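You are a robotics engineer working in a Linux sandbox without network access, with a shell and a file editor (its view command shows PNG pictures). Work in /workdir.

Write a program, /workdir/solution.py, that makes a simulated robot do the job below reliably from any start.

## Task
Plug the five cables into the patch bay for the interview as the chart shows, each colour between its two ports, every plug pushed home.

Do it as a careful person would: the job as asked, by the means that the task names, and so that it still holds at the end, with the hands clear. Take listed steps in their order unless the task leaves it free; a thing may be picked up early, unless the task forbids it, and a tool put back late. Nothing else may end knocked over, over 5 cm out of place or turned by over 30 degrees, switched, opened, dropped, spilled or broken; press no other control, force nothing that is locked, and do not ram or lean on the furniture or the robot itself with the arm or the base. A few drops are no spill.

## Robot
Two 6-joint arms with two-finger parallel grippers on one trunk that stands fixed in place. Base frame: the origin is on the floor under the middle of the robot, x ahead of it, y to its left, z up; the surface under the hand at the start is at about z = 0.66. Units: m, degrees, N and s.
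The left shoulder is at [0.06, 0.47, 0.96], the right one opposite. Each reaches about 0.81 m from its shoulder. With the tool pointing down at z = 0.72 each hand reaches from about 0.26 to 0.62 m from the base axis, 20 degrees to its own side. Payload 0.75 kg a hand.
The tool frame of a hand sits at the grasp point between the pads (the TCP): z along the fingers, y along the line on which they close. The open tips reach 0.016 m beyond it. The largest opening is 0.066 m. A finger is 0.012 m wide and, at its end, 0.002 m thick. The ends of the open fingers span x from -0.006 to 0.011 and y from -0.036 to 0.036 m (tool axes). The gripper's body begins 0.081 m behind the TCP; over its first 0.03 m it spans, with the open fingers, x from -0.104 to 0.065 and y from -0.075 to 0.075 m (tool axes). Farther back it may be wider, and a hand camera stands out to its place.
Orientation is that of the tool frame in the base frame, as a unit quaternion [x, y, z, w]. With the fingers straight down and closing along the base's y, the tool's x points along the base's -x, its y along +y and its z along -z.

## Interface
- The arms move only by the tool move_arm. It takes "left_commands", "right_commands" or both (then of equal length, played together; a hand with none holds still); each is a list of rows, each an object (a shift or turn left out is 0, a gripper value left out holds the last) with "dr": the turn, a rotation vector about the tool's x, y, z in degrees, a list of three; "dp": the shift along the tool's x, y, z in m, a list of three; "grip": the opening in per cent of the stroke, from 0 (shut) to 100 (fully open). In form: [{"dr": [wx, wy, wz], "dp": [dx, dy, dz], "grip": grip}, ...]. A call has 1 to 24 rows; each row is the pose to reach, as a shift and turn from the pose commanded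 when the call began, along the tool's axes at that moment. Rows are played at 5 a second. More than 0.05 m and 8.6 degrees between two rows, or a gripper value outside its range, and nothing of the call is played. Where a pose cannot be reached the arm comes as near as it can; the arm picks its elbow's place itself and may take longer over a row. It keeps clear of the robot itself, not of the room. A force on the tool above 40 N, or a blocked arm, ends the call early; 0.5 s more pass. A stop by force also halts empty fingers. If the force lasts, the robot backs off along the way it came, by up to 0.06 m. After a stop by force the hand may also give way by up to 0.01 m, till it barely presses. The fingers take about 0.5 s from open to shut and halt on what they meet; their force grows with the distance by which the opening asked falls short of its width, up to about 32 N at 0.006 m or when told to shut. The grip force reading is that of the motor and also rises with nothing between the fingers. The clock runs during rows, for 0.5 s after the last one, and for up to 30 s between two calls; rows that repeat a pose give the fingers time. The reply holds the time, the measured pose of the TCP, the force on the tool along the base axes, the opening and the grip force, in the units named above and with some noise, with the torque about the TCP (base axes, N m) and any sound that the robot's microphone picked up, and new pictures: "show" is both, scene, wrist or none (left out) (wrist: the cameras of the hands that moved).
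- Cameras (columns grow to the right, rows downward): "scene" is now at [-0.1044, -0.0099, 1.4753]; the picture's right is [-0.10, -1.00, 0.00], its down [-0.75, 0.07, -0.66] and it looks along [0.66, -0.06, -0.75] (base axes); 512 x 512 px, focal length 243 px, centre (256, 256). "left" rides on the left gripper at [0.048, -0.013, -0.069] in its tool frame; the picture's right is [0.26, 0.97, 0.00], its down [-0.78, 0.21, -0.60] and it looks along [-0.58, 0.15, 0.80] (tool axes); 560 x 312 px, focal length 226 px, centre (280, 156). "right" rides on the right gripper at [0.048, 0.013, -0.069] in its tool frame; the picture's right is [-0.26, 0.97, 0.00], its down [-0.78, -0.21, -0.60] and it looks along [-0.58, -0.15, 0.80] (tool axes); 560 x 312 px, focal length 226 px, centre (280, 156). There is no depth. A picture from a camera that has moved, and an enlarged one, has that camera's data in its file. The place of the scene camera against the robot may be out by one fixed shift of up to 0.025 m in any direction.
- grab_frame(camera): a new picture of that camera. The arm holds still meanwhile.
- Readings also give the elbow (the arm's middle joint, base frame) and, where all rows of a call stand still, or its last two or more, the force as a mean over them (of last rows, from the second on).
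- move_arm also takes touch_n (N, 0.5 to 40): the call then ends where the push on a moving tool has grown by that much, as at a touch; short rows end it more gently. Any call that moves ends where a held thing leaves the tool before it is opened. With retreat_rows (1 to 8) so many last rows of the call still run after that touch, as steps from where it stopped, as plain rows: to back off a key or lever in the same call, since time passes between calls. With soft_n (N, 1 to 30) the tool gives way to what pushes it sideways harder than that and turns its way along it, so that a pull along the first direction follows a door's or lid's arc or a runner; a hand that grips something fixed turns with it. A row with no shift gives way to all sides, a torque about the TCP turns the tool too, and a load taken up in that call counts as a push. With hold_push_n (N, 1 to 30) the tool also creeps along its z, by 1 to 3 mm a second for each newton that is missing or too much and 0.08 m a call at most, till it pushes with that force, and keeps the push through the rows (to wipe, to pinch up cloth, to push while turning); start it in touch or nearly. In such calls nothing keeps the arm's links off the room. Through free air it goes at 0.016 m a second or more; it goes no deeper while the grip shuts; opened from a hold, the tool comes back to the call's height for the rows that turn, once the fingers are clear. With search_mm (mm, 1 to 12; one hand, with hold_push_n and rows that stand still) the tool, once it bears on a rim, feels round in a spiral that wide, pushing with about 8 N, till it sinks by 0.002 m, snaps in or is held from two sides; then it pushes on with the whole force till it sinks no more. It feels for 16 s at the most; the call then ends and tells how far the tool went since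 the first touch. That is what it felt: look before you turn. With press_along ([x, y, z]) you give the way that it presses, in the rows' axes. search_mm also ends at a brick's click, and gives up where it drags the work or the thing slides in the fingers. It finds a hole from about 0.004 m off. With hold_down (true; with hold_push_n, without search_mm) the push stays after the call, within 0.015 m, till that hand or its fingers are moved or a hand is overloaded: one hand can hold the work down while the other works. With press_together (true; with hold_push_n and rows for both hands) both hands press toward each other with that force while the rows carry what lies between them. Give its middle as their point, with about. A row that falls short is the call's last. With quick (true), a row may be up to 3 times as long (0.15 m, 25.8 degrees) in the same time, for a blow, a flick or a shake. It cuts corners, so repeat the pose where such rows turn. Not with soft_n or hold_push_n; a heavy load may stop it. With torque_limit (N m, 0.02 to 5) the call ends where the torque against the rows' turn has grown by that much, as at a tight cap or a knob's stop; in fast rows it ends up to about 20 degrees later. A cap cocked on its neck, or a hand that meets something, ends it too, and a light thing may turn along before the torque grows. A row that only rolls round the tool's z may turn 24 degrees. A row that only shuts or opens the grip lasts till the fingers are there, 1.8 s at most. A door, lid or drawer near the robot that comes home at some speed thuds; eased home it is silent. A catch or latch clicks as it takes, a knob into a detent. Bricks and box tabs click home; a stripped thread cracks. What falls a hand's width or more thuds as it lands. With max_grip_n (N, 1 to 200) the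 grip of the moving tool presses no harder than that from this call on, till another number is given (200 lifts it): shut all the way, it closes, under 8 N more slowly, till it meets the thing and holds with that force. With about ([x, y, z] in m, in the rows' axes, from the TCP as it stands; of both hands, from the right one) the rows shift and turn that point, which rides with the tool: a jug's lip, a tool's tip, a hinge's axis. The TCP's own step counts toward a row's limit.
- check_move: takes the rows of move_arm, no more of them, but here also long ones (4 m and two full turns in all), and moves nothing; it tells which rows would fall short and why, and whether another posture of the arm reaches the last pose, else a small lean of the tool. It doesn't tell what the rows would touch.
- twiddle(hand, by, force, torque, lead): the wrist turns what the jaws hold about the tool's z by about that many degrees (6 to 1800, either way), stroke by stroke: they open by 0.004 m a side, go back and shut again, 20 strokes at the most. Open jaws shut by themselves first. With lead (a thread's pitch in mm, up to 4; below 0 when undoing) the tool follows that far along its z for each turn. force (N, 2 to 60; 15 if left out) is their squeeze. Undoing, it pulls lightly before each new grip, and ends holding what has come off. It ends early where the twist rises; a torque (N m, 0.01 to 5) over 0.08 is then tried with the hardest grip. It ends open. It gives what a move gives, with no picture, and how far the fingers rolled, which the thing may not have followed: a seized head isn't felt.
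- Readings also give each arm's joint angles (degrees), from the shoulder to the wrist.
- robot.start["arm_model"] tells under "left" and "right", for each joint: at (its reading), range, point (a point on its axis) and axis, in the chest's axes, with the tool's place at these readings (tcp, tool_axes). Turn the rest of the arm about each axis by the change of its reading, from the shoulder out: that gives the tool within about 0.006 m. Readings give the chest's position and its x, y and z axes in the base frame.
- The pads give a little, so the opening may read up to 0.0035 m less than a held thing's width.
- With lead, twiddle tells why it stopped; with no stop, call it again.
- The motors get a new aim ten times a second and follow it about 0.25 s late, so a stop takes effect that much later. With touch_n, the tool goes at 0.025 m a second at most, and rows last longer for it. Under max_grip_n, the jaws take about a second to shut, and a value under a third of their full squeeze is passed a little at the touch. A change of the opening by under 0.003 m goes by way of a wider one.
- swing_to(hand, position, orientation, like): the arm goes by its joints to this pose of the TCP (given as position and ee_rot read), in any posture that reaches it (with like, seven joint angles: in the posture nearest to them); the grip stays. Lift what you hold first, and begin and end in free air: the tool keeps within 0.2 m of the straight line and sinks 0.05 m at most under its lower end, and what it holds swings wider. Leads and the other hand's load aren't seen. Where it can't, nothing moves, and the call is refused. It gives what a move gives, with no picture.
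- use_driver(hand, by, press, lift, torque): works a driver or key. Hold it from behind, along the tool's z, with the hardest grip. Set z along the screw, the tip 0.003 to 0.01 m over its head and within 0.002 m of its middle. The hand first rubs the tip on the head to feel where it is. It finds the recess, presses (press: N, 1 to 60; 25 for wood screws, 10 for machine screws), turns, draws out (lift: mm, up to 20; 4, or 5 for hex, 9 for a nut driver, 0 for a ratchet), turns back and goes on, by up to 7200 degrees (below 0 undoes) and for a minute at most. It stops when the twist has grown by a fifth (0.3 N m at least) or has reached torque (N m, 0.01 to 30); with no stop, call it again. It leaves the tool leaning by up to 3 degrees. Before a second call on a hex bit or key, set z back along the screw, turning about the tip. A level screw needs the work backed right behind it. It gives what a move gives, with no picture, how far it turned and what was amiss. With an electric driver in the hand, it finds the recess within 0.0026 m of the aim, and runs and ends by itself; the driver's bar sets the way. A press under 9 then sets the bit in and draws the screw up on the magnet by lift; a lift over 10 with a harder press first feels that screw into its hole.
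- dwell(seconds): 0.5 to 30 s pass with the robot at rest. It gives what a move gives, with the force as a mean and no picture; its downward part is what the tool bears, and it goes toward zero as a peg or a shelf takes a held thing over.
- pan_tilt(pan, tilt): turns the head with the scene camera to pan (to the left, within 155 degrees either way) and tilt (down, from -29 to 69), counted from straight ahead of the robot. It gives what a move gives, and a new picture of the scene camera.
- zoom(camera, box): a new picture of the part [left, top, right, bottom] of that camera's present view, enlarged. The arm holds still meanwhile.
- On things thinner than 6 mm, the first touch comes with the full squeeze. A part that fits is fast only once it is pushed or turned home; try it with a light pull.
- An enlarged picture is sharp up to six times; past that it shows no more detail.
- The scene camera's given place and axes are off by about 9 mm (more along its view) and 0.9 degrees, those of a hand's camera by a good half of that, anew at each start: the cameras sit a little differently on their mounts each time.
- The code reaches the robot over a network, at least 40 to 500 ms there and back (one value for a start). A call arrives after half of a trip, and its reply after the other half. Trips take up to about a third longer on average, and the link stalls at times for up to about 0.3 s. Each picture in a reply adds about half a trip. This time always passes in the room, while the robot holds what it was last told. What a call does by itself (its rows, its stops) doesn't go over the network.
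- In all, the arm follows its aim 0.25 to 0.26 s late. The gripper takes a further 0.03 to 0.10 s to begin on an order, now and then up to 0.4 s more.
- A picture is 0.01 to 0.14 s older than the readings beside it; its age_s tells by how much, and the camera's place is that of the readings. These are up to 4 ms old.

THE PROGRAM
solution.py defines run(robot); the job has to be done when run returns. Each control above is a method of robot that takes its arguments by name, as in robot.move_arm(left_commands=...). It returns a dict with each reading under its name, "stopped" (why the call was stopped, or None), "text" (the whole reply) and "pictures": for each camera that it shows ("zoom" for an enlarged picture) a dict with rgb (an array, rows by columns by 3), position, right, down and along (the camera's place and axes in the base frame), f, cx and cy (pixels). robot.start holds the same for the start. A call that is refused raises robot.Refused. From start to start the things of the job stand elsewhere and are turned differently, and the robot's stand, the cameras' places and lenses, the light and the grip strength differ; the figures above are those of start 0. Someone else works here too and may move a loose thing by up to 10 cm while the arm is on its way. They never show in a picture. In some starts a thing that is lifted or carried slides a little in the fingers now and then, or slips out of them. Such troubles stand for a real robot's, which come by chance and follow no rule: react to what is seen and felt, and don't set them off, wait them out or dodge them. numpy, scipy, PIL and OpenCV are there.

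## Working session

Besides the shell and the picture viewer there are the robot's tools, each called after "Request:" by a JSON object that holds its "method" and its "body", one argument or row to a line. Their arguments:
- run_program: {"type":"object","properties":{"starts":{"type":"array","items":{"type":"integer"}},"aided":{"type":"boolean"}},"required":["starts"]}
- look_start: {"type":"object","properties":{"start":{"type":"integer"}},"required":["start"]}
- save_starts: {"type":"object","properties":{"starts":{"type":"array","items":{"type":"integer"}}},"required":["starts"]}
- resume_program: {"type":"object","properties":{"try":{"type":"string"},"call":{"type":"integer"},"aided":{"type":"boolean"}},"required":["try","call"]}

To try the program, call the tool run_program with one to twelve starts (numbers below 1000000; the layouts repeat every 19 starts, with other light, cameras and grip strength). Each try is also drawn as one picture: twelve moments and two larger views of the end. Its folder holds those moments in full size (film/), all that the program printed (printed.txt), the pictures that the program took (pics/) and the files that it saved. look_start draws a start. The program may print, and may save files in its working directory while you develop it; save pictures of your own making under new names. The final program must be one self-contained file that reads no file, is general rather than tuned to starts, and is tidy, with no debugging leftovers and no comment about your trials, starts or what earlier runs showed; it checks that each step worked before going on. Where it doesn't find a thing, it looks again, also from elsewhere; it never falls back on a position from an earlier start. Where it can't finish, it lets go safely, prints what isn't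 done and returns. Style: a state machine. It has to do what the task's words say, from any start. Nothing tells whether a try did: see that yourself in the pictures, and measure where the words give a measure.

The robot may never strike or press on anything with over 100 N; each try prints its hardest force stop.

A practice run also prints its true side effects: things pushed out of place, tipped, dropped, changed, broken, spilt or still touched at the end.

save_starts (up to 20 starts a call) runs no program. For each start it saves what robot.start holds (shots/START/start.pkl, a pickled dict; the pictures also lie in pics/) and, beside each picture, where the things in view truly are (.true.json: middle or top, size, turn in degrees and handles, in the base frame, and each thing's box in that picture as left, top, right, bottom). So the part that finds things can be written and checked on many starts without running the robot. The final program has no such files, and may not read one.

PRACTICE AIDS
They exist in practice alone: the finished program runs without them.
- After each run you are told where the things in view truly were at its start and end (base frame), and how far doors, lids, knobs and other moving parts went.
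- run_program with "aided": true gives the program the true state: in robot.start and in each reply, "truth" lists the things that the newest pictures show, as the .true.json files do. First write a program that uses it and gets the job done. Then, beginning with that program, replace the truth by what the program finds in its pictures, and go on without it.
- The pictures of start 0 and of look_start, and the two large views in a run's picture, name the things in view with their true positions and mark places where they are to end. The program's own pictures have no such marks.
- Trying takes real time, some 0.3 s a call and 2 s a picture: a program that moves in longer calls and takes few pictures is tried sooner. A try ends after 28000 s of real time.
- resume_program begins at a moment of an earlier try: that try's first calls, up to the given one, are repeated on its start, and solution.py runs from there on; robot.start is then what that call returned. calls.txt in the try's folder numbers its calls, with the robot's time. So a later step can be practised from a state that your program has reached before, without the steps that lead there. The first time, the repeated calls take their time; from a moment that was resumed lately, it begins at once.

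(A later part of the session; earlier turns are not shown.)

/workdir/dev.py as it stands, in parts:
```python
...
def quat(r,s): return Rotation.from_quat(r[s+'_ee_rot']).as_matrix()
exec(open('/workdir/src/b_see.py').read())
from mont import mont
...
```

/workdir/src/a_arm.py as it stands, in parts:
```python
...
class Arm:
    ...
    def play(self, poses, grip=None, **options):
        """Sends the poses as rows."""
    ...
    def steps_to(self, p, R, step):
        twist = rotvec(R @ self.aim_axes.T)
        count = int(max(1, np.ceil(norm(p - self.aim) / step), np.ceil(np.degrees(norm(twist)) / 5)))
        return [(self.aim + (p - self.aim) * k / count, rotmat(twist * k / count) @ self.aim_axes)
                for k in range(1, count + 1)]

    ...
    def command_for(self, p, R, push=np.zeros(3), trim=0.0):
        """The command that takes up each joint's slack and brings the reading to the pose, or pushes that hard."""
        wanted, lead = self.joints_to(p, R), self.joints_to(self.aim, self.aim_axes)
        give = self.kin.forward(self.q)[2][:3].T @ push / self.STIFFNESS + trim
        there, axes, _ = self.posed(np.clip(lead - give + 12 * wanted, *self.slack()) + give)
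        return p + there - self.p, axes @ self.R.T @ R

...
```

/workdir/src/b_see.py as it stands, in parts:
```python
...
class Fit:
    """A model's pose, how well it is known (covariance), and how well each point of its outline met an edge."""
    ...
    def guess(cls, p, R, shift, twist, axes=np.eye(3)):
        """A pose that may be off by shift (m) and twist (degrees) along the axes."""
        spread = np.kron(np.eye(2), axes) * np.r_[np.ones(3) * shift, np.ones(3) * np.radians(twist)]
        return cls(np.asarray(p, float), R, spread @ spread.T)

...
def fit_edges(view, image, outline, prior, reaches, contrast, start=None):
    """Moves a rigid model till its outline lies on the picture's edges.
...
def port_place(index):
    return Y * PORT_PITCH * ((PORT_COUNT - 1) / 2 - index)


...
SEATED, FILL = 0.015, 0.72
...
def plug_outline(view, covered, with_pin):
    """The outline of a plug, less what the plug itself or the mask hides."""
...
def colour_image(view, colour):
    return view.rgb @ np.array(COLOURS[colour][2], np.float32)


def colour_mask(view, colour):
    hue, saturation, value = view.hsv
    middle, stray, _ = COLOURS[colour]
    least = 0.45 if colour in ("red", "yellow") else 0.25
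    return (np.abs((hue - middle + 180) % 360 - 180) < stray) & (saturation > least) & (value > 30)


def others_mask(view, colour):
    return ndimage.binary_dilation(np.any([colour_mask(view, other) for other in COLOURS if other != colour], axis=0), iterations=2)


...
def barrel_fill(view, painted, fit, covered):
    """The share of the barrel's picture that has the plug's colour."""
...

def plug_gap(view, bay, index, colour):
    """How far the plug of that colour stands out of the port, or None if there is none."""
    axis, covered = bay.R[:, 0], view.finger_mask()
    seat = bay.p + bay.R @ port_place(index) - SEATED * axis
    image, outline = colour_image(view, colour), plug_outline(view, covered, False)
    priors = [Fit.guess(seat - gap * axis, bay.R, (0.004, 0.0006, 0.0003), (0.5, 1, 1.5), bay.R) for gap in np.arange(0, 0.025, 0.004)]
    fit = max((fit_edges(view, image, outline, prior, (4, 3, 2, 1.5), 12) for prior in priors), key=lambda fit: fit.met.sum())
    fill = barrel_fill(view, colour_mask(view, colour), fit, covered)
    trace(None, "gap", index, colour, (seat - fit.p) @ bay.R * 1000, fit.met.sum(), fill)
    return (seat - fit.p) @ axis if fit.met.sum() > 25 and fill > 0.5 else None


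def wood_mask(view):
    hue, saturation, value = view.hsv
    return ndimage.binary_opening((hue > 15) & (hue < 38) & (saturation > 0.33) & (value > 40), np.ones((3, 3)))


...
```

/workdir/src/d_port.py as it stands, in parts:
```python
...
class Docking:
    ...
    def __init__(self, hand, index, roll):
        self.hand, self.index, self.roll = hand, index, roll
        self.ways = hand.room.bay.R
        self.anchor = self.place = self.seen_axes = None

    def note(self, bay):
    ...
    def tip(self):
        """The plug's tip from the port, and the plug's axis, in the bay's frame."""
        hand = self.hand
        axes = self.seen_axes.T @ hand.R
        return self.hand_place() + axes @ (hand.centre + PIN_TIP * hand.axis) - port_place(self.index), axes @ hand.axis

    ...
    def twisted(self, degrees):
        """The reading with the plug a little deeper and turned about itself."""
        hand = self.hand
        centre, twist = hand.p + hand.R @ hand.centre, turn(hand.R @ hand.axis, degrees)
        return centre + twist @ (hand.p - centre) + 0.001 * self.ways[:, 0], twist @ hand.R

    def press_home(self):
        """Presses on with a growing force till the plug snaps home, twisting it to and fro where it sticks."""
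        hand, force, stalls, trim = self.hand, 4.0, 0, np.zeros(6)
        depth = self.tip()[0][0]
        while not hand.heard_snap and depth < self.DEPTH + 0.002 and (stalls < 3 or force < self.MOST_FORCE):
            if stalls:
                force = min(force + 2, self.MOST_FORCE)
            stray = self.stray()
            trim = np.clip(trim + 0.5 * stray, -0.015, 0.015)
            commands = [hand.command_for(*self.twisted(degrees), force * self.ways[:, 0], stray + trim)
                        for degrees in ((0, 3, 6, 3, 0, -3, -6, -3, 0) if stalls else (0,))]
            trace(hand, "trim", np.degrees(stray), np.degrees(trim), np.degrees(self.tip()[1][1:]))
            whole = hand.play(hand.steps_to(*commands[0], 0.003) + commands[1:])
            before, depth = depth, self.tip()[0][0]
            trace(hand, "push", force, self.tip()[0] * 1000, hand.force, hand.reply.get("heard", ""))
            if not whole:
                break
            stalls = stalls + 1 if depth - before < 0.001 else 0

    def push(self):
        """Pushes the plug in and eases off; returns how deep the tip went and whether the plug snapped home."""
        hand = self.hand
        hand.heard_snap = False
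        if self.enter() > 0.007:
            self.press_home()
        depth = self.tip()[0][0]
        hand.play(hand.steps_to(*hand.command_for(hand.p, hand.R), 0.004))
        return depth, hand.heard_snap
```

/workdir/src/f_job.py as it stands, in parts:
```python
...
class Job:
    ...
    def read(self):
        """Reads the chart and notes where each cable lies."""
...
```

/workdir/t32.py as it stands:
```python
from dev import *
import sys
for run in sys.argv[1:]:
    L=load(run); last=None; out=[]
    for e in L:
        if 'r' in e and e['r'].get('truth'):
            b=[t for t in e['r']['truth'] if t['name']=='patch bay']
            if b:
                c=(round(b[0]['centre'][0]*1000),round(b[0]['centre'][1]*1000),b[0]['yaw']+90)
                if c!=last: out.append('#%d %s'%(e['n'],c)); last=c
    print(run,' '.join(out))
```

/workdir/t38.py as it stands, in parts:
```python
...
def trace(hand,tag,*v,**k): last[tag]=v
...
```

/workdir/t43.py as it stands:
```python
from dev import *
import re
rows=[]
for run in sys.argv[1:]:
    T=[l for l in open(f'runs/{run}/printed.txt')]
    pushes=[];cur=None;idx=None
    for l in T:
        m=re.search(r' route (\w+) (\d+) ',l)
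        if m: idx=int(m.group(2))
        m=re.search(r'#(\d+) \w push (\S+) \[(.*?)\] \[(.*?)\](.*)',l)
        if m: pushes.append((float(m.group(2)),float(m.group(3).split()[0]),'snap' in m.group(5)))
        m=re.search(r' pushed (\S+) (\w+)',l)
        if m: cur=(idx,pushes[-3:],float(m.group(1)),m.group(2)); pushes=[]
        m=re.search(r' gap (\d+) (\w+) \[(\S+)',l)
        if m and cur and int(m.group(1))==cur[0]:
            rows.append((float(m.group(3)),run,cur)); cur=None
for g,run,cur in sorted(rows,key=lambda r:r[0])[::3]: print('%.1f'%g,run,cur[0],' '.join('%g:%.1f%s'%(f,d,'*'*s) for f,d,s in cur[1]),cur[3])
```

```bash
cd /workdir; python - <<'EOF'
import re
p='src/b_see.py'; s=open(p).read()
old=s[s.index('def plug_gap'):s.index('def wood_mask')]
new='''def plug_gap(view, bay, index, colour):
    """How far the plug of that colour stands out of the port, or None if there is none. Other cables may hide part of it."""
    axis, covered = bay.R[:, 0], others_mask(view, colour)
    seat = bay.p + bay.R @ port_place(index) - SEATED * axis
    image, outline = colour_image(view, colour), plug_outline(view, covered, False)
    priors = [Fit.guess(seat - gap * axis, bay.R, (0.004, 0.0006, 0.0003), (0.5, 1, 1.5), bay.R) for gap in np.arange(0, 0.025, 0.004)]
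    fits = [fit_edges(view, image, outline, prior, (4, 3, 2, 1.5), 12) for prior in priors]
    fit = max(fits, key=lambda fit: fit.met.sum() - 700 * abs((seat - fit.p) @ axis))
    fill = barrel_fill(view, colour_mask(view, colour), fit, covered)
    trace(None, "gap", index, colour, (seat - fit.p) @ bay.R * 1000, fit.met.sum(), fill)
    return (seat - fit.p) @ axis if fit.met.sum() > 20 and fill > 0.5 else None


'''
s=s.replace(old,new); open(p,'w').write(s)
p='src/d_port.py'; s=open(p).read()
old=s[s.index('    def press_home'):s.index('    def push(self)')]
new='''    def press(self, force, twisting):
        """One press along the plug; a twist to and fro frees it where it sticks."""
        hand, stray = self.hand, self.stray()
        self.trim = np.clip(self.trim + 0.5 * stray, -0.015, 0.015)
        commands = [hand.command_for(*self.twisted(degrees), force * self.ways[:, 0], stray + self.trim)
                    for degrees in ((0, 3, 6, 3, 0, -3, -6, -3, 0) if twisting else (0,))]
        whole = hand.play(hand.steps_to(*commands[0], 0.003) + commands[1:])
        trace(hand, "push", force, self.tip()[0] * 1000, hand.force, hand.reply.get("heard", ""))
        return whole

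    def press_home(self):
        """Presses with a growing force till the plug snaps in, and once more to bring it to its stop."""
        force, stalls, self.trim = 4.0, 0, np.zeros(6)
        depth = self.tip()[0][0]
        while not self.hand.heard_snap and depth < self.DEPTH + 0.002 and (stalls < 3 or force < self.MOST_FORCE):
            if stalls:
                force = min(force + 2, self.MOST_FORCE)
            if not self.press(force, stalls > 0):
                return
            before, depth = depth, self.tip()[0][0]
            stalls = stalls + 1 if depth - before < 0.001 else 0
        if self.hand.heard_snap:
            self.press(max(6.0, force - 2), True)

'''
s=s.replace(old,new)
s=s.replace("self.anchor = self.place = self.seen_axes = None\n","self.anchor = self.place = self.seen_axes = self.trim = None\n")
open(p,'w').write(s)
EOF
sh build.sh; cat sb.sh
```

```text
grep -v '^\s*$' /workdir/runs/$1/printed.txt | grep -e ' route ' -e Setback -e ' stop ' -e 'pushed.*False' -e 'Not done' -e 'All five' -e 'lay_down' -e grip_again -e Error -e abandon | sed 's/ | true mid/ |/; s/ bay \[.*//; s/ route / /; s/stopped in row . (\(left\|right\) hand): //' | awk '{ if ($5 ~ /^[0-9]+$/ && ($6=="pin"||$6=="barrel")) print $1,$2,$3,$4,$5,$6,$7,$8,$9,$11,$12,$14,$15,$(NF-2),$(NF-1); else print }' | cut -c1-${2:-130}
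```

Request:
{"method": "run_program", "body": {
  "starts": [41,47,39,40],
  "aided": true
}}

```text
start 41: the program ran to its end; ended at 823 s after 694 calls; force stops 0; side effects: none; picture: runs/025_start41/film.png
truly, at the start (base frame, m): red patch cable middle [0.347, 0.366, 0.667]; red jack plug middle [0.488, 0.41, 0.671], turned -81.0 degrees; red jack plug middle [0.495, 0.37, 0.671], turned -81.0 degrees; blue patch cable middle [0.36, 0.289, 0.667]; blue jack plug middle [0.501, 0.333, 0.671], turned -81.0 degrees; blue jack plug middle [0.508, 0.293, 0.671], turned -81.0 degrees; yellow patch cable middle [0.373, 0.212, 0.667]; yellow jack plug middle [0.514, 0.256, 0.671], turned -81.0 degrees; yellow jack plug middle [0.52, 0.216, 0.671], turned -81.0 degrees; green patch cable middle [0.456, -0.476, 0.667]; green jack plug middle [0.598, -0.434, 0.671], turned -81.0 degrees; green jack plug middle [0.604, -0.474, 0.671], turned -81.0 degrees; purple patch cable middle [0.468, -0.553, 0.667]; purple jack plug middle [0.609, -0.511, 0.671], turned -81.0 degrees; purple jack plug middle [0.615, -0.551, 0.671], turned -81.0 degrees; patch bay middle [0.565, -0.11, 0.704], turned -90.0 degrees
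truly, at the end (base frame, m): red patch cable middle [0.347, -0.118, 0.692]; red jack plug middle [0.482, -0.092, 0.705], turned 104.0 degrees; red jack plug middle [0.482, -0.164, 0.705], turned 90.0 degrees; blue patch cable middle [0.351, -0.098, 0.681]; blue jack plug middle [0.482, -0.056, 0.705], turned 98.0 degrees; blue jack plug middle [0.482, -0.128, 0.705], turned 91.0 degrees; yellow patch cable middle [0.381, -0.129, 0.68]; yellow jack plug middle [0.482, -0.02, 0.705], turned 143.0 degrees; yellow jack plug middle [0.482, -0.236, 0.705], turned -95.0 degrees; green patch cable middle [0.412, -0.138, 0.698]; green jack plug middle [0.482, 0.016, 0.705], turned -90.0 degrees; green jack plug middle [0.482, -0.2, 0.705], turned -90.0 degrees; purple patch cable middle [0.411, -0.137, 0.702]; purple jack plug middle [0.482, 0.052, 0.705], turned -90.0 degrees; purple jack plug middle [0.482, -0.272, 0.705], turned -91.0 degrees; narrow cable tray middle [0.498, -0.509, 0.666], turned -81.0 degrees

start 47: the program ran to its end; ended at 864 s after 635 calls; force stops 0; side effects: none; picture: runs/025_start47/film.png
truly, at the start (base frame, m): red patch cable middle [0.315, 0.397, 0.667]; red jack plug middle [0.46, 0.425, 0.671], turned -87.0 degrees; red jack plug middle [0.463, 0.385, 0.671], turned -87.0 degrees; blue patch cable middle [0.32, 0.319, 0.667]; blue jack plug middle [0.465, 0.347, 0.671], turned -87.0 degrees; blue jack plug middle [0.467, 0.307, 0.671], turned -87.0 degrees; yellow patch cable middle [0.324, 0.242, 0.667]; yellow jack plug middle [0.469, 0.269, 0.671], turned -87.0 degrees; yellow jack plug middle [0.471, 0.229, 0.671], turned -87.0 degrees; green patch cable middle [0.336, -0.393, 0.667]; green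 jack plug middle [0.482, -0.37, 0.671], turned -89.0 degrees; green jack plug middle [0.483, -0.41, 0.671], turned -89.0 degrees; purple patch cable middle [0.338, -0.471, 0.667]; purple jack plug middle [0.483, -0.448, 0.671], turned -89.0 degrees; purple jack plug middle [0.484, -0.488, 0.671], turned -89.0 degrees; patch bay middle [0.515, -0.06, 0.704], turned -90.0 degrees
truly, at the end (base frame, m): red patch cable middle [0.301, -0.053, 0.678]; red jack plug middle [0.433, -0.042, 0.705], turned -90.0 degrees; red jack plug middle [0.433, -0.114, 0.705], turned -94.0 degrees; blue patch cable middle [0.297, -0.047, 0.679]; blue jack plug middle [0.433, -0.006, 0.705], turned -89.0 degrees; blue jack plug middle [0.433, -0.078, 0.705], turned -90.0 degrees; yellow patch cable middle [0.331, -0.077, 0.682]; yellow jack plug middle [0.433, 0.029, 0.705], turned -89.0 degrees; yellow jack plug middle [0.433, -0.186, 0.705], turned -95.0 degrees; green patch cable middle [0.332, -0.046, 0.691]; green jack plug middle [0.433, 0.066, 0.705], turned -87.0 degrees; green jack plug middle [0.433, -0.15, 0.705], turned -90.0 degrees; purple patch cable middle [0.364, -0.089, 0.703]; purple jack plug middle [0.433, 0.102, 0.705], turned -90.0 degrees; purple jack plug middle [0.433, -0.222, 0.705], turned -91.0 degrees; narrow cable tray middle [0.373, -0.431, 0.666], turned -89.0 degrees

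start 39: the program ran to its end; ended at 821 s after 634 calls; force stops 0; side effects: none; picture: runs/025_start39/film.png
truly, at the start (base frame, m): red patch cable middle [0.411, 0.369, 0.667]; red jack plug middle [0.557, 0.391, 0.671], turned -89.0 degrees; red jack plug middle [0.557, 0.351, 0.671], turned -89.0 degrees; blue patch cable middle [0.411, 0.292, 0.667]; blue jack plug middle [0.558, 0.313, 0.671], turned -89.0 degrees; blue jack plug middle [0.558, 0.273, 0.671], turned -89.0 degrees; yellow patch cable middle [0.412, 0.214, 0.667]; yellow jack plug middle [0.559, 0.235, 0.671], turned -89.0 degrees; yellow jack plug middle [0.559, 0.195, 0.671], turned -89.0 degrees; green patch cable middle [0.425, -0.454, 0.667]; purple patch cable middle [0.416, -0.531, 0.667]; patch bay middle [0.565, -0.11, 0.704], turned -90.0 degrees; wide cable tray middle [0.448, 0.292, 0.666], turned -89.0 degrees
truly, at the end (base frame, m): red patch cable middle [0.351, -0.1, 0.682]; red jack plug middle [0.482, -0.095, 0.705], turned 107.0 degrees; red jack plug middle [0.484, -0.167, 0.705], turned 86.0 degrees; blue patch cable middle [0.348, -0.103, 0.68]; blue jack plug middle [0.482, -0.059, 0.705], turned 100.0 degrees; blue jack plug middle [0.483, -0.131, 0.705], turned -127.0 degrees; yellow patch cable middle [0.381, -0.137, 0.68]; yellow jack plug middle [0.481, -0.023, 0.705], turned -89.0 degrees; yellow jack plug middle [0.485, -0.239, 0.705], turned -92.0 degrees; green patch cable middle [0.366, -0.096, 0.692]; green jack plug middle [0.48, 0.013, 0.705], turned 92.0 degrees; green jack plug middle [0.484, -0.203, 0.705], turned -89.0 degrees; purple patch cable middle [0.416, -0.146, 0.707]; purple jack plug middle [0.48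, 0.049, 0.705], turned -89.0 degrees; purple jack plug middle [0.485, -0.274, 0.705], turned -90.0 degrees; narrow cable tray middle [0.459, -0.493, 0.666], turned -96.0 degrees

start 40: the program ran to its end; ended at 1052 s after 704 calls; force stops 0; side effects: none; picture: runs/025_start40/film.png
truly, at the start (base frame, m): red patch cable middle [0.403, 0.376, 0.667]; red jack plug middle [0.551, 0.377, 0.671], turned -98.0 degrees; red jack plug middle [0.546, 0.337, 0.671], turned -98.0 degrees; blue patch cable middle [0.393, 0.299, 0.667]; blue jack plug middle [0.54, 0.299, 0.671], turned -98.0 degrees; blue jack plug middle [0.535, 0.26, 0.671], turned -98.0 degrees; yellow patch cable middle [0.382, 0.222, 0.667]; yellow jack plug middle [0.53, 0.222, 0.671], turned -98.0 degrees; yellow jack plug middle [0.524, 0.182, 0.671], turned -98.0 degrees; green patch cable middle [0.392, -0.462, 0.667]; green jack plug middle [0.539, -0.463, 0.671], turned -98.0 degrees; green jack plug middle [0.534, -0.503, 0.671], turned -98.0 degrees; purple patch cable middle [0.381, -0.54, 0.667]; purple jack plug middle [0.529, -0.54, 0.671], turned -98.0 degrees; purple jack plug middle [0.523, -0.58, 0.671], turned -98.0 degrees; patch bay middle [0.565, -0.11, 0.704], turned -90.0 degrees
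truly, at the end (base frame, m): red patch cable middle [0.346, -0.134, 0.685]; red jack plug middle [0.481, -0.091, 0.705], turned 101.0 degrees; red jack plug middle [0.481, -0.163, 0.705], turned 90.0 degrees; blue patch cable middle [0.349, -0.078, 0.678]; blue jack plug middle [0.482, -0.055, 0.705], turned 100.0 degrees; blue jack plug middle [0.481, -0.127, 0.705], turned -93.0 degrees; yellow patch cable middle [0.383, -0.128, 0.679]; yellow jack plug middle [0.482, -0.019, 0.705], turned -146.0 degrees; yellow jack plug middle [0.48, -0.234, 0.705], turned -97.0 degrees; green patch cable middle [0.406, -0.132, 0.695]; green jack plug middle [0.482, 0.017, 0.705], turned -90.0 degrees; green jack plug middle [0.48, -0.198, 0.705], turned -91.0 degrees; purple patch cable middle [0.399, -0.106, 0.694]; purple jack plug middle [0.482, 0.053, 0.705], turned -90.0 degrees; purple jack plug middle [0.48, -0.27, 0.705], turned -91.0 degrees; narrow cable tray middle [0.422, -0.506, 0.666], turned -98.0 degrees
```

```bash
cd /workdir; for r in 025_start41 025_start47 025_start39 025_start40; do echo == $r; sh sb.sh $r | grep -v -e ' pin ' -e ' barrel '; done; python t43.py 025_start41 025_start47 025_start39 025_start40; python t32.py 025_start41 025_start47 025_start39 025_start40; for r in 025_start41 025_start47 025_start39 025_start40; do grep ' gap ' runs/$r/printed.txt | tail -10 | awk '{printf "%s ", $7}'; echo; done
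```

```text
== 025_start41
All five cables are plugged in as the chart shows.
== 025_start47
All five cables are plugged in as the chart shows.
== 025_start39
All five cables are plugged in as the chart shows.
== 025_start40
754 #502 r stop the force on the tool changed by as much as was asked; the commanded pose now l
Setback in pick: something is in the fingers' way to the green plug
All five cables are plugged in as the chart shows.
0.1 025_start47 2 10:25.2 12:31.4* 10:32.3 True
0.4 025_start40 1 8:22.9 10:30.4* 8:31.1 True
0.6 025_start40 5 8:22.4 10:29.3* 8:29.6 True
0.7 025_start47 7 10:27.6 10:30.6* 8:31.9 True
0.7 025_start41 2 8:27.1 8:29.0* 6:30.4 True
0.7 025_start41 3 10:26.0 12:31.0* 10:31.8 True
0.7 025_start40 7 8:24.4 10:30.0* 8:30.4 True
0.8 025_start41 5 10:26.8 12:30.1* 10:30.9 True
0.8 025_start39 4 8:21.1 10:28.0* 8:28.7 True
0.9 025_start41 8 8:26.3 10:30.8* 8:32.6 True
0.9 025_start39 5 8:26.7 10:30.2* 8:30.3 True
1.0 025_start39 9 8:26.2 10:33.0* 8:34.4 True
1.1 025_start41 10 6:22.0 8:29.8* 6:31.8 True
1.3 025_start39 2 10:28.6 10:29.3* 8:30.2 True
025_start41 #1 (565, -110, 0.0) #152 (566, -110, 0.0) #679 (567, -110, 0.0)
025_start47 #1 (515, -60, 0.0) #132 (516, -61, 0.0) #133 (517, -61, 1.0) #503 (518, -60, 0.0)
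025_start39 #1 (565, -110, 0.0) #61 (565, -109, 0.0) #131 (565, -110, 0.0) #134 (568, -111, 1.0)
025_start40 #1 (565, -110, 0.0) #689 (566, -109, 0.0)
[0.927 [0.783 [0.878 [1.3 [0.946 [0.596 [0.700 [0.656 [0.650 [0.683 
[0.594 [0.716 [0.666 [0.594 [0.551 [0.426 [0.510 [0.605 [0.673 [0.345 
[0.933 [0.811 [0.851 [1.1 [0.698 [0.686 [0.903 [1.1 [0.705 [0.844 
[0.637 [0.669 [0.620 [0.730 [0.465 [0.404 [0.802 [0.469 [0.583 [0.439 
```

View /workdir/runs/025_start39/film.png

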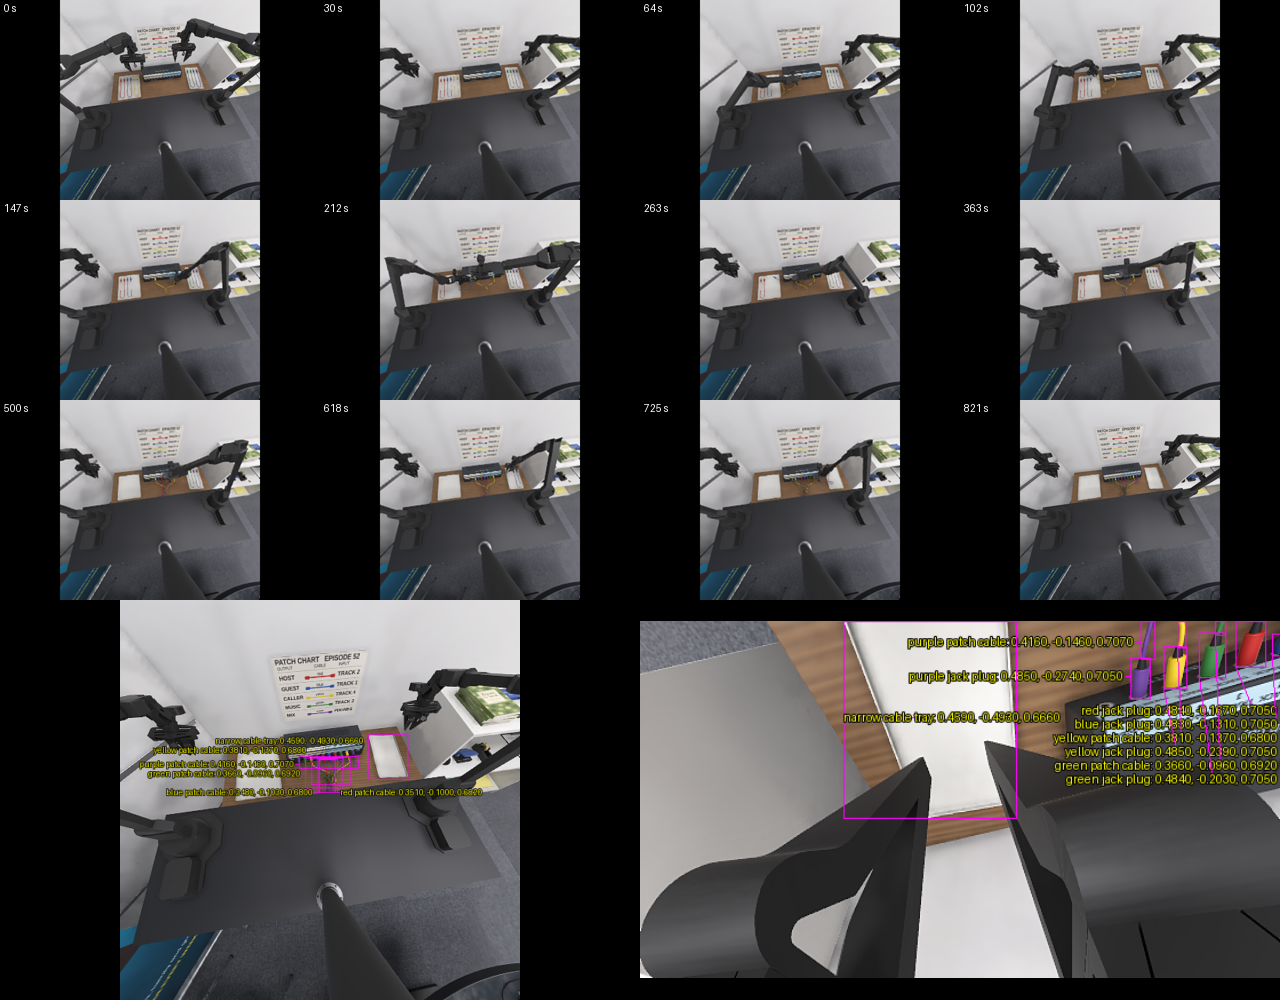

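```bash
cd /workdir; grep -h Setback runs/02[2-5]*/printed.txt | sed 's/\(red\|blue\|green\|yellow\|purple\)/C/; s/\(left\|right\)/S/' | sort | uniq -c | sort -rn; grep -c slipped runs/0[12]*/printed.txt | grep -v ':0'; grep -l "moved\|Someone\|someone" runs/*/printed.txt runs/*/calls.txt | head; awk 'length>130' src/[a-d]_*.py src/e_chart.py src/f_job.py | grep -v 'trace(' | wc -l;  awk 'length>120' src/[a-d]_*.py src/e_chart.py src/f_job.py | grep -v 'trace(' | wc -l
```

```text
      8 Setback in approach: the C plug is not in the fingers as it should be
      6 Setback in pick: something is in the fingers' way to the C plug
      3 Setback in recover: the C plug is not in the fingers as it should be
      3 Setback in pick: the C plug is not where it was
      2 Setback in insert: the C plug does not enter its port
      1 Setback in tug: no hand can take the C plug or its cable
      1 Setback in pick: the fingers did not close on the C plug
      1 Setback in insert: the C plug does not line up with its port
runs/013_start0/printed.txt:1
runs/018_start4/printed.txt:1
runs/015_start0/printed.txt
runs/018_start1/printed.txt
runs/018_start2/printed.txt
runs/018_start4/printed.txt
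runs/018_start5/printed.txt
runs/019_start6/printed.txt
runs/019_start7/printed.txt
runs/020_start15/printed.txt
runs/020_start6/printed.txt
runs/022_start10/printed.txt
19
48
```

Request:
{"method": "run_program", "body": {
  "starts": [119,120,121,122,123,124,125,126,127,128],
  "aided": true
}}

```text
start 119: the program ran to its end; ended at 855 s after 637 calls; force stops 0; side effects: none; picture: runs/026_start119/film.png
truly, at the start (base frame, m): red patch cable middle [0.354, 0.398, 0.667]; red jack plug middle [0.502, 0.396, 0.671], turned -99.0 degrees; red jack plug middle [0.496, 0.357, 0.671], turned -99.0 degrees; blue patch cable middle [0.342, 0.321, 0.667]; blue jack plug middle [0.49, 0.319, 0.671], turned -99.0 degrees; blue jack plug middle [0.484, 0.28, 0.671], turned -99.0 degrees; yellow patch cable middle [0.331, 0.244, 0.667]; yellow jack plug middle [0.478, 0.242, 0.671], turned -99.0 degrees; yellow jack plug middle [0.472, 0.202, 0.671], turned -99.0 degrees; green patch cable middle [0.364, -0.447, 0.667]; green jack plug middle [0.511, -0.441, 0.671], turned -95.0 degrees; green jack plug middle [0.508, -0.481, 0.671], turned -95.0 degrees; purple patch cable middle [0.357, -0.525, 0.667]; purple jack plug middle [0.504, -0.519, 0.671], turned -95.0 degrees; purple jack plug middle [0.5, -0.559, 0.671], turned -95.0 degrees; patch bay middle [0.515, -0.11, 0.704], turned -90.0 degrees
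truly, at the end (base frame, m): red patch cable middle [0.306, -0.101, 0.684]; red jack plug middle [0.436, -0.092, 0.705], turned -90.0 degrees; red jack plug middle [0.437, -0.164, 0.705], turned -101.0 degrees; blue patch cable middle [0.3, -0.097, 0.678]; blue jack plug middle [0.436, -0.056, 0.705], turned -89.0 degrees; blue jack plug middle [0.437, -0.128, 0.705], turned -90.0 degrees; yellow patch cable middle [0.337, -0.129, 0.68]; yellow jack plug middle [0.436, -0.02, 0.705], turned -89.0 degrees; yellow jack plug middle [0.438, -0.236, 0.705], turned -122.0 degrees; green patch cable middle [0.383, -0.136, 0.707]; green jack plug middle [0.435, 0.016, 0.705], turned -89.0 degrees; green jack plug middle [0.437, -0.2, 0.705], turned -89.0 degrees; purple patch cable middle [0.368, -0.143, 0.704]; purple jack plug middle [0.435, 0.052, 0.705], turned -60.0 degrees; purple jack plug middle [0.438, -0.272, 0.705], turned -90.0 degrees; narrow cable tray middle [0.396, -0.49, 0.666], turned -95.0 degrees

start 120: the program ran to its end; ended at 818 s after 636 calls; force stops 1, the hardest at 40 N; side effects: none; picture: runs/026_start120/film.png
truly, at the start (base frame, m): red patch cable middle [0.412, 0.405, 0.667]; red jack plug middle [0.559, 0.42, 0.671], turned -92.0 degrees; red jack plug middle [0.558, 0.38, 0.671], turned -92.0 degrees; blue patch cable middle [0.41, 0.327, 0.667]; blue jack plug middle [0.557, 0.342, 0.671], turned -92.0 degrees; blue jack plug middle [0.555, 0.302, 0.671], turned -92.0 degrees; yellow patch cable middle [0.407, 0.249, 0.667]; yellow jack plug middle [0.554, 0.264, 0.671], turned -92.0 degrees; yellow jack plug middle [0.553, 0.224, 0.671], turned -92.0 degrees; green patch cable middle [0.406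, -0.438, 0.667]; green jack plug middle [0.55, -0.405, 0.671], turned -85.0 degrees; green jack plug middle [0.554, -0.445, 0.671], turned -85.0 degrees; purple patch cable middle [0.413, -0.516, 0.667]; purple jack plug middle [0.557, -0.482, 0.671], turned -85.0 degrees; purple jack plug middle [0.561, -0.522, 0.671], turned -85.0 degrees; patch bay middle [0.515, -0.06, 0.704], turned -90.0 degrees
truly, at the end (base frame, m): red patch cable middle [0.301, -0.054, 0.687]; red jack plug middle [0.435, -0.047, 0.705], turned -89.0 degrees; red jack plug middle [0.436, -0.119, 0.705], turned -89.0 degrees; blue patch cable middle [0.297, -0.058, 0.683]; blue jack plug middle [0.434, -0.011, 0.705], turned -88.0 degrees; blue jack plug middle [0.435, -0.083, 0.705], turned -89.0 degrees; yellow patch cable middle [0.331, -0.084, 0.683]; yellow jack plug middle [0.434, 0.025, 0.705], turned -88.0 degrees; yellow jack plug middle [0.437, -0.191, 0.705], turned -92.0 degrees; green patch cable middle [0.362, -0.095, 0.698]; green jack plug middle [0.433, 0.061, 0.705], turned -91.0 degrees; green jack plug middle [0.437, -0.155, 0.705], turned -89.0 degrees; purple patch cable middle [0.367, -0.099, 0.703]; purple jack plug middle [0.432, 0.097, 0.705], turned -90.0 degrees; purple jack plug middle [0.438, -0.227, 0.705], turned -90.0 degrees; narrow cable tray middle [0.446, -0.473, 0.666], turned -84.0 degrees

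start 121: the program ran to its end; ended at 850 s after 627 calls; force stops 0; side effects: none; picture: runs/026_start121/film.png
truly, at the start (base frame, m): red patch cable middle [0.33, 0.352, 0.667]; red jack plug middle [0.477, 0.37, 0.671], turned -91.0 degrees; red jack plug middle [0.476, 0.33, 0.671], turned -91.0 degrees; blue patch cable middle [0.33, 0.274, 0.667]; blue jack plug middle [0.476, 0.292, 0.671], turned -91.0 degrees; blue jack plug middle [0.476, 0.252, 0.671], turned -91.0 degrees; yellow patch cable middle [0.329, 0.196, 0.667]; yellow jack plug middle [0.475, 0.214, 0.671], turned -91.0 degrees; yellow jack plug middle [0.475, 0.174, 0.671], turned -91.0 degrees; green patch cable middle [0.322, -0.438, 0.667]; green jack plug middle [0.47, -0.448, 0.671], turned -101.0 degrees; green jack plug middle [0.462, -0.487, 0.671], turned -101.0 degrees; purple patch cable middle [0.307, -0.515, 0.667]; purple jack plug middle [0.454, -0.524, 0.671], turned -101.0 degrees; purple jack plug middle [0.446, -0.564, 0.671], turned -101.0 degrees; patch bay middle [0.515, -0.11, 0.704], turned -90.0 degrees
truly, at the end (base frame, m): red patch cable middle [0.292, -0.128, 0.693]; red jack plug middle [0.43, -0.092, 0.705], turned 104.0 degrees; red jack plug middle [0.43, -0.164, 0.705], turned 99.0 degrees; blue patch cable middle [0.294, -0.101, 0.678]; blue jack plug middle [0.43, -0.056, 0.705], turned -90.0 degrees; blue jack plug middle [0.43, -0.128, 0.705], turned -90.0 degrees; yellow patch cable middle [0.328, -0.125, 0.681]; yellow jack plug middle [0.43, -0.02, 0.705], turned -89.0 degrees; yellow jack plug middle [0.43, -0.236, 0.705], turned -112.0 degrees; green patch cable middle [0.317, -0.087, 0.688]; green jack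 plug middle [0.43, 0.016, 0.705], turned -90.0 degrees; green jack plug middle [0.43, -0.2, 0.705], turned -90.0 degrees; purple patch cable middle [0.363, -0.143, 0.706]; purple jack plug middle [0.43, 0.052, 0.705], turned -90.0 degrees; purple jack plug middle [0.43, -0.272, 0.705], turned -91.0 degrees; narrow cable tray middle [0.351, -0.484, 0.666], turned -101.0 degrees

start 122: the program ran to its end; ended at 1082 s after 712 calls; force stops 0; side effects: none; picture: runs/026_start122/film.png
truly, at the start (base frame, m): red patch cable middle [0.417, 0.39, 0.667]; red jack plug middle [0.562, 0.418, 0.671], turned -87.0 degrees; red jack plug middle [0.564, 0.378, 0.671], turned -87.0 degrees; blue patch cable middle [0.421, 0.312, 0.667]; blue jack plug middle [0.569, 0.3, 0.671], turned -87.0 degrees; yellow patch cable middle [0.426, 0.234, 0.667]; yellow jack plug middle [0.571, 0.262, 0.671], turned -87.0 degrees; yellow jack plug middle [0.573, 0.222, 0.671], turned -87.0 degrees; green patch cable middle [0.432, -0.426, 0.667]; green jack plug middle [0.578, -0.402, 0.671], turned -88.0 degrees; green jack plug middle [0.579, -0.442, 0.671], turned -88.0 degrees; purple patch cable middle [0.435, -0.504, 0.667]; purple jack plug middle [0.58, -0.48, 0.671], turned -88.0 degrees; purple jack plug middle [0.581, -0.52, 0.671], turned -88.0 degrees; patch bay middle [0.565, -0.11, 0.704], turned -90.0 degrees; narrow cable tray middle [0.47, -0.464, 0.666], turned -88.0 degrees
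truly, at the end (base frame, m): red patch cable middle [0.353, -0.081, 0.683]; red jack plug middle [0.486, -0.081, 0.705], turned 94.0 degrees; red jack plug middle [0.483, -0.153, 0.705], turned -83.0 degrees; blue patch cable middle [0.349, -0.084, 0.682]; blue jack plug middle [0.488, -0.046, 0.705], turned -92.0 degrees; blue jack plug middle [0.485, -0.117, 0.705], turned 94.0 degrees; yellow patch cable middle [0.374, -0.114, 0.685]; yellow jack plug middle [0.49, -0.01, 0.705], turned -92.0 degrees; yellow jack plug middle [0.48, -0.225, 0.705], turned -93.0 degrees; green patch cable middle [0.371, -0.081, 0.69]; green jack plug middle [0.491, 0.026, 0.705], turned -92.0 degrees; green jack plug middle [0.482, -0.189, 0.705], turned -93.0 degrees; purple patch cable middle [0.41, -0.122, 0.701]; purple jack plug middle [0.493, 0.062, 0.705], turned 63.0 degrees; purple jack plug middle [0.478, -0.261, 0.705], turned -93.0 degrees; narrow cable tray middle [0.47, -0.464, 0.666], turned -88.0 degrees

start 123: the program ran to its end; ended at 1158 s after 885 calls; force stops 0; side effects: none; picture: runs/026_start123/film.png
truly, at the start (base frame, m): red patch cable middle [0.315, 0.397, 0.667]; red jack plug middle [0.46, 0.425, 0.671], turned -87.0 degrees; red jack plug middle [0.463, 0.385, 0.671], turned -87.0 degrees; blue patch cable middle [0.32, 0.319, 0.667]; blue jack plug middle [0.465, 0.347, 0.671], turned -87.0 degrees; blue jack plug middle [0.467, 0.307, 0.671], turned -87.0 degrees; yellow patch cable middle [0.324, 0.242, 0.667]; yellow jack plug middle [0.469, 0.269, 0.671], turned -87.0 degrees; yellow jack plug middle [0.471, 0.229, 0.671], turned -87.0 degrees; green patch cable middle [0.336, -0.393, 0.667]; green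 jack plug middle [0.482, -0.37, 0.671], turned -89.0 degrees; green jack plug middle [0.483, -0.41, 0.671], turned -89.0 degrees; purple patch cable middle [0.338, -0.471, 0.667]; purple jack plug middle [0.483, -0.448, 0.671], turned -89.0 degrees; purple jack plug middle [0.484, -0.488, 0.671], turned -89.0 degrees; patch bay middle [0.515, -0.06, 0.704], turned -90.0 degrees
truly, at the end (base frame, m): red patch cable middle [0.31, -0.093, 0.692]; red jack plug middle [0.441, -0.035, 0.705], turned -92.0 degrees; red jack plug middle [0.438, -0.107, 0.705], turned 95.0 degrees; blue patch cable middle [0.304, -0.036, 0.68]; blue jack plug middle [0.443, 0.001, 0.705], turned -92.0 degrees; blue jack plug middle [0.44, -0.071, 0.705], turned -93.0 degrees; yellow patch cable middle [0.337, -0.066, 0.683]; yellow jack plug middle [0.444, 0.037, 0.705], turned -92.0 degrees; yellow jack plug middle [0.435, -0.179, 0.705], turned -100.0 degrees; green patch cable middle [0.34, -0.036, 0.695]; green jack plug middle [0.445, 0.073, 0.705], turned -84.0 degrees; green jack plug middle [0.437, -0.143, 0.705], turned -93.0 degrees; purple patch cable middle [0.368, -0.08, 0.703]; purple jack plug middle [0.447, 0.109, 0.705], turned -46.0 degrees; purple jack plug middle [0.434, -0.215, 0.705], turned -93.0 degrees; narrow cable tray middle [0.374, -0.431, 0.666], turned -89.0 degrees

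start 124: the program ran to its end; ended at 858 s after 672 calls; force stops 0; side effects: none; picture: runs/026_start124/film.png
truly, at the start (base frame, m): red patch cable middle [0.373, 0.371, 0.667]; red jack plug middle [0.514, 0.416, 0.671], turned -80.0 degrees; red jack plug middle [0.52, 0.376, 0.671], turned -80.0 degrees; blue patch cable middle [0.386, 0.295, 0.667]; blue jack plug middle [0.527, 0.339, 0.671], turned -80.0 degrees; blue jack plug middle [0.533, 0.299, 0.671], turned -80.0 degrees; yellow patch cable middle [0.399, 0.218, 0.667]; yellow jack plug middle [0.54, 0.262, 0.671], turned -80.0 degrees; yellow jack plug middle [0.546, 0.222, 0.671], turned -80.0 degrees; green patch cable middle [0.39, -0.447, 0.667]; green jack plug middle [0.53, -0.401, 0.671], turned -79.0 degrees; green jack plug middle [0.537, -0.44, 0.671], turned -79.0 degrees; purple patch cable middle [0.404, -0.524, 0.667]; purple jack plug middle [0.544, -0.477, 0.671], turned -79.0 degrees; purple jack plug middle [0.552, -0.517, 0.671], turned -79.0 degrees; wide cable tray middle [0.421, 0.301, 0.666], turned -80.0 degrees
truly, at the end (base frame, m): red patch cable middle [0.36, -0.104, 0.684]; red jack plug middle [0.494, -0.086, 0.705], turned 106.0 degrees; red jack plug middle [0.492, -0.158, 0.705], turned 88.0 degrees; blue patch cable middle [0.363, -0.101, 0.681]; blue jack plug middle [0.495, -0.05, 0.705], turned 98.0 degrees; blue jack plug middle [0.493, -0.122, 0.705], turned 88.0 degrees; yellow patch cable middle [0.386, -0.121, 0.68]; yellow jack plug middle [0.496, -0.014, 0.705], turned -91.0 degrees; yellow jack plug middle [0.489, -0.229, 0.705], turned -92.0 degrees; green patch cable middle [0.394, -0.08, 0.687]; green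 jack plug middle [0.497, 0.022, 0.705], turned 76.0 degrees; green jack plug middle [0.49, -0.193, 0.705], turned -92.0 degrees; purple patch cable middle [0.415, -0.098, 0.7]; purple jack plug middle [0.498, 0.058, 0.705], turned 125.0 degrees; purple jack plug middle [0.488, -0.265, 0.705], turned -92.0 degrees; narrow cable tray middle [0.433, -0.479, 0.666], turned -79.0 degrees

start 125: the program ran to its end; ended at 945 s after 780 calls; force stops 0; side effects: none; picture: runs/026_start125/film.png
truly, at the start (base frame, m): red patch cable middle [0.334, 0.484, 0.667]; red jack plug middle [0.48, 0.509, 0.671], turned -88.0 degrees; red jack plug middle [0.481, 0.469, 0.671], turned -88.0 degrees; blue patch cable middle [0.336, 0.406, 0.667]; blue jack plug middle [0.482, 0.431, 0.671], turned -88.0 degrees; blue jack plug middle [0.483, 0.391, 0.671], turned -88.0 degrees; yellow patch cable middle [0.339, 0.329, 0.667]; yellow jack plug middle [0.485, 0.353, 0.671], turned -88.0 degrees; yellow jack plug middle [0.486, 0.313, 0.671], turned -88.0 degrees; green patch cable middle [0.418, -0.341, 0.667]; green jack plug middle [0.566, -0.352, 0.671], turned -102.0 degrees; green jack plug middle [0.557, -0.391, 0.671], turned -102.0 degrees; purple patch cable middle [0.402, -0.417, 0.667]; purple jack plug middle [0.549, -0.428, 0.671], turned -102.0 degrees; purple jack plug middle [0.541, -0.468, 0.671], turned -102.0 degrees; wide cable tray middle [0.373, 0.408, 0.666], turned -88.0 degrees
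truly, at the end (base frame, m): red patch cable middle [0.301, -0.019, 0.685]; red jack plug middle [0.438, 0.001, 0.705], turned -88.0 degrees; red jack plug middle [0.441, -0.071, 0.705], turned -88.0 degrees; blue patch cable middle [0.304, -0.008, 0.678]; blue jack plug middle [0.437, 0.037, 0.705], turned -87.0 degrees; blue jack plug middle [0.439, -0.035, 0.705], turned -88.0 degrees; yellow patch cable middle [0.339, -0.032, 0.683]; yellow jack plug middle [0.435, 0.073, 0.705], turned -87.0 degrees; yellow jack plug middle [0.444, -0.142, 0.705], turned -88.0 degrees; green patch cable middle [0.369, -0.049, 0.695]; green jack plug middle [0.434, 0.109, 0.705], turned -87.0 degrees; green jack plug middle [0.442, -0.106, 0.705], turned -88.0 degrees; purple patch cable middle [0.357, -0.017, 0.694]; purple jack plug middle [0.432, 0.145, 0.705], turned -87.0 degrees; purple jack plug middle [0.445, -0.178, 0.705], turned -88.0 degrees; wide cable tray middle [0.373, 0.408, 0.666], turned -88.0 degrees

start 126: the program ran to its end; ended at 875 s after 666 calls; force stops 0; side effects: none; picture: runs/026_start126/film.png
truly, at the start (base frame, m): red patch cable middle [0.335, 0.346, 0.667]; red jack plug middle [0.482, 0.361, 0.671], turned -92.0 degrees; red jack plug middle [0.48, 0.321, 0.671], turned -92.0 degrees; blue patch cable middle [0.332, 0.268, 0.667]; blue jack plug middle [0.479, 0.283, 0.671], turned -92.0 degrees; blue jack plug middle [0.478, 0.243, 0.671], turned -92.0 degrees; yellow patch cable middle [0.329, 0.19, 0.667]; yellow jack plug middle [0.476, 0.205, 0.671], turned -92.0 degrees; yellow jack plug middle [0.475, 0.165, 0.671], turned -92.0 degrees; green patch cable middle [0.323, -0.453, 0.667];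 green jack plug middle [0.471, -0.452, 0.671], turned -97.0 degrees; green jack plug middle [0.466, -0.492, 0.671], turned -97.0 degrees; purple patch cable middle [0.313, -0.531, 0.667]; purple jack plug middle [0.461, -0.529, 0.671], turned -97.0 degrees; purple jack plug middle [0.456, -0.569, 0.671], turned -97.0 degrees; patch bay middle [0.515, -0.11, 0.704], turned -90.0 degrees
truly, at the end (base frame, m): red patch cable middle [0.293, -0.129, 0.686]; red jack plug middle [0.431, -0.092, 0.705], turned 116.0 degrees; red jack plug middle [0.431, -0.164, 0.705], turned 106.0 degrees; blue patch cable middle [0.306, -0.125, 0.681]; blue jack plug middle [0.431, -0.057, 0.705], turned 140.0 degrees; blue jack plug middle [0.431, -0.128, 0.705], turned 90.0 degrees; yellow patch cable middle [0.331, -0.124, 0.679]; yellow jack plug middle [0.431, -0.021, 0.705], turned -89.0 degrees; yellow jack plug middle [0.431, -0.236, 0.705], turned -96.0 degrees; green patch cable middle [0.328, -0.092, 0.694]; green jack plug middle [0.431, 0.015, 0.705], turned 43.0 degrees; green jack plug middle [0.431, -0.2, 0.705], turned -90.0 degrees; purple patch cable middle [0.358, -0.137, 0.701]; purple jack plug middle [0.431, 0.052, 0.705], turned 91.0 degrees; purple jack plug middle [0.432, -0.272, 0.705], turned -91.0 degrees; narrow cable tray middle [0.355, -0.497, 0.666], turned -97.0 degrees

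start 127: the program ran to its end; ended at 784 s after 616 calls; force stops 0; side effects: none; picture: runs/026_start127/film.png
truly, at the start (base frame, m): red patch cable middle [0.323, 0.468, 0.667]; red jack plug middle [0.466, 0.505, 0.671], turned -83.0 degrees; red jack plug middle [0.471, 0.465, 0.671], turned -83.0 degrees; blue patch cable middle [0.332, 0.391, 0.667]; blue jack plug middle [0.475, 0.428, 0.671], turned -83.0 degrees; blue jack plug middle [0.479, 0.388, 0.671], turned -83.0 degrees; yellow patch cable middle [0.341, 0.314, 0.667]; yellow jack plug middle [0.484, 0.35, 0.671], turned -83.0 degrees; yellow jack plug middle [0.488, 0.31, 0.671], turned -83.0 degrees; green patch cable middle [0.401, -0.34, 0.667]; green jack plug middle [0.544, -0.301, 0.671], turned -82.0 degrees; green jack plug middle [0.549, -0.34, 0.671], turned -82.0 degrees; purple patch cable middle [0.412, -0.418, 0.667]; purple jack plug middle [0.554, -0.378, 0.671], turned -82.0 degrees; purple jack plug middle [0.56, -0.418, 0.671], turned -82.0 degrees; patch bay middle [0.515, -0.01, 0.704], turned -90.0 degrees
truly, at the end (base frame, m): red patch cable middle [0.302, 0.0, 0.68]; red jack plug middle [0.433, 0.011, 0.705], turned -91.0 degrees; red jack plug middle [0.432, -0.061, 0.705], turned -128.0 degrees; blue patch cable middle [0.298, 0.001, 0.678]; blue jack plug middle [0.433, 0.047, 0.705], turned -91.0 degrees; blue jack plug middle [0.432, -0.025, 0.705], turned -91.0 degrees; yellow patch cable middle [0.328, -0.022, 0.682]; yellow jack plug middle [0.434, 0.083, 0.705], turned -90.0 degrees; yellow jack plug middle [0.43, -0.133, 0.705], turned -91.0 degrees; green patch cable middle [0.319, 0.014, 0.687]; green jack plug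 middle [0.434, 0.119, 0.705], turned -91.0 degrees; green jack plug middle [0.431, -0.097, 0.705], turned -91.0 degrees; purple patch cable middle [0.345, -0.005, 0.695]; purple jack plug middle [0.435, 0.155, 0.705], turned 61.0 degrees; purple jack plug middle [0.43, -0.169, 0.705], turned -91.0 degrees; wide cable tray middle [0.369, 0.396, 0.666], turned -83.0 degrees

start 128: the program ran to its end; ended at 825 s after 670 calls; force stops 0; side effects: none; picture: runs/026_start128/film.png
truly, at the start (base frame, m): red patch cable middle [0.377, 0.398, 0.667]; red jack plug middle [0.525, 0.394, 0.671], turned -99.0 degrees; red jack plug middle [0.518, 0.354, 0.671], turned -99.0 degrees; blue patch cable middle [0.364, 0.321, 0.667]; blue jack plug middle [0.505, 0.277, 0.671], turned -99.0 degrees; yellow patch cable middle [0.352, 0.244, 0.667]; yellow jack plug middle [0.499, 0.24, 0.671], turned -99.0 degrees; yellow jack plug middle [0.493, 0.2, 0.671], turned -99.0 degrees; green patch cable middle [0.391, -0.462, 0.667]; green jack plug middle [0.535, -0.426, 0.671], turned -84.0 degrees; green jack plug middle [0.539, -0.466, 0.671], turned -84.0 degrees; purple patch cable middle [0.4, -0.539, 0.667]; purple jack plug middle [0.543, -0.504, 0.671], turned -84.0 degrees; purple jack plug middle [0.547, -0.544, 0.671], turned -84.0 degrees; patch bay middle [0.565, -0.11, 0.704], turned -90.0 degrees; narrow cable tray middle [0.432, -0.497, 0.666], turned -84.0 degrees
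truly, at the end (base frame, m): red patch cable middle [0.349, -0.118, 0.683]; red jack plug middle [0.48, -0.092, 0.705], turned 102.0 degrees; red jack plug middle [0.481, -0.164, 0.705], turned 90.0 degrees; blue patch cable middle [0.349, -0.113, 0.68]; blue jack plug middle [0.48, -0.056, 0.705], turned 103.0 degrees; blue jack plug middle [0.48, -0.128, 0.705], turned 92.0 degrees; yellow patch cable middle [0.379, -0.133, 0.68]; yellow jack plug middle [0.48, -0.021, 0.705], turned -105.0 degrees; yellow jack plug middle [0.481, -0.236, 0.705], turned -107.0 degrees; green patch cable middle [0.377, -0.09, 0.686]; green jack plug middle [0.48, 0.016, 0.705], turned -89.0 degrees; green jack plug middle [0.481, -0.2, 0.705], turned -90.0 degrees; purple patch cable middle [0.415, -0.138, 0.705]; purple jack plug middle [0.48, 0.052, 0.705], turned -93.0 degrees; purple jack plug middle [0.481, -0.272, 0.705], turned -91.0 degrees; narrow cable tray middle [0.43, -0.498, 0.666], turned -84.0 degrees
```

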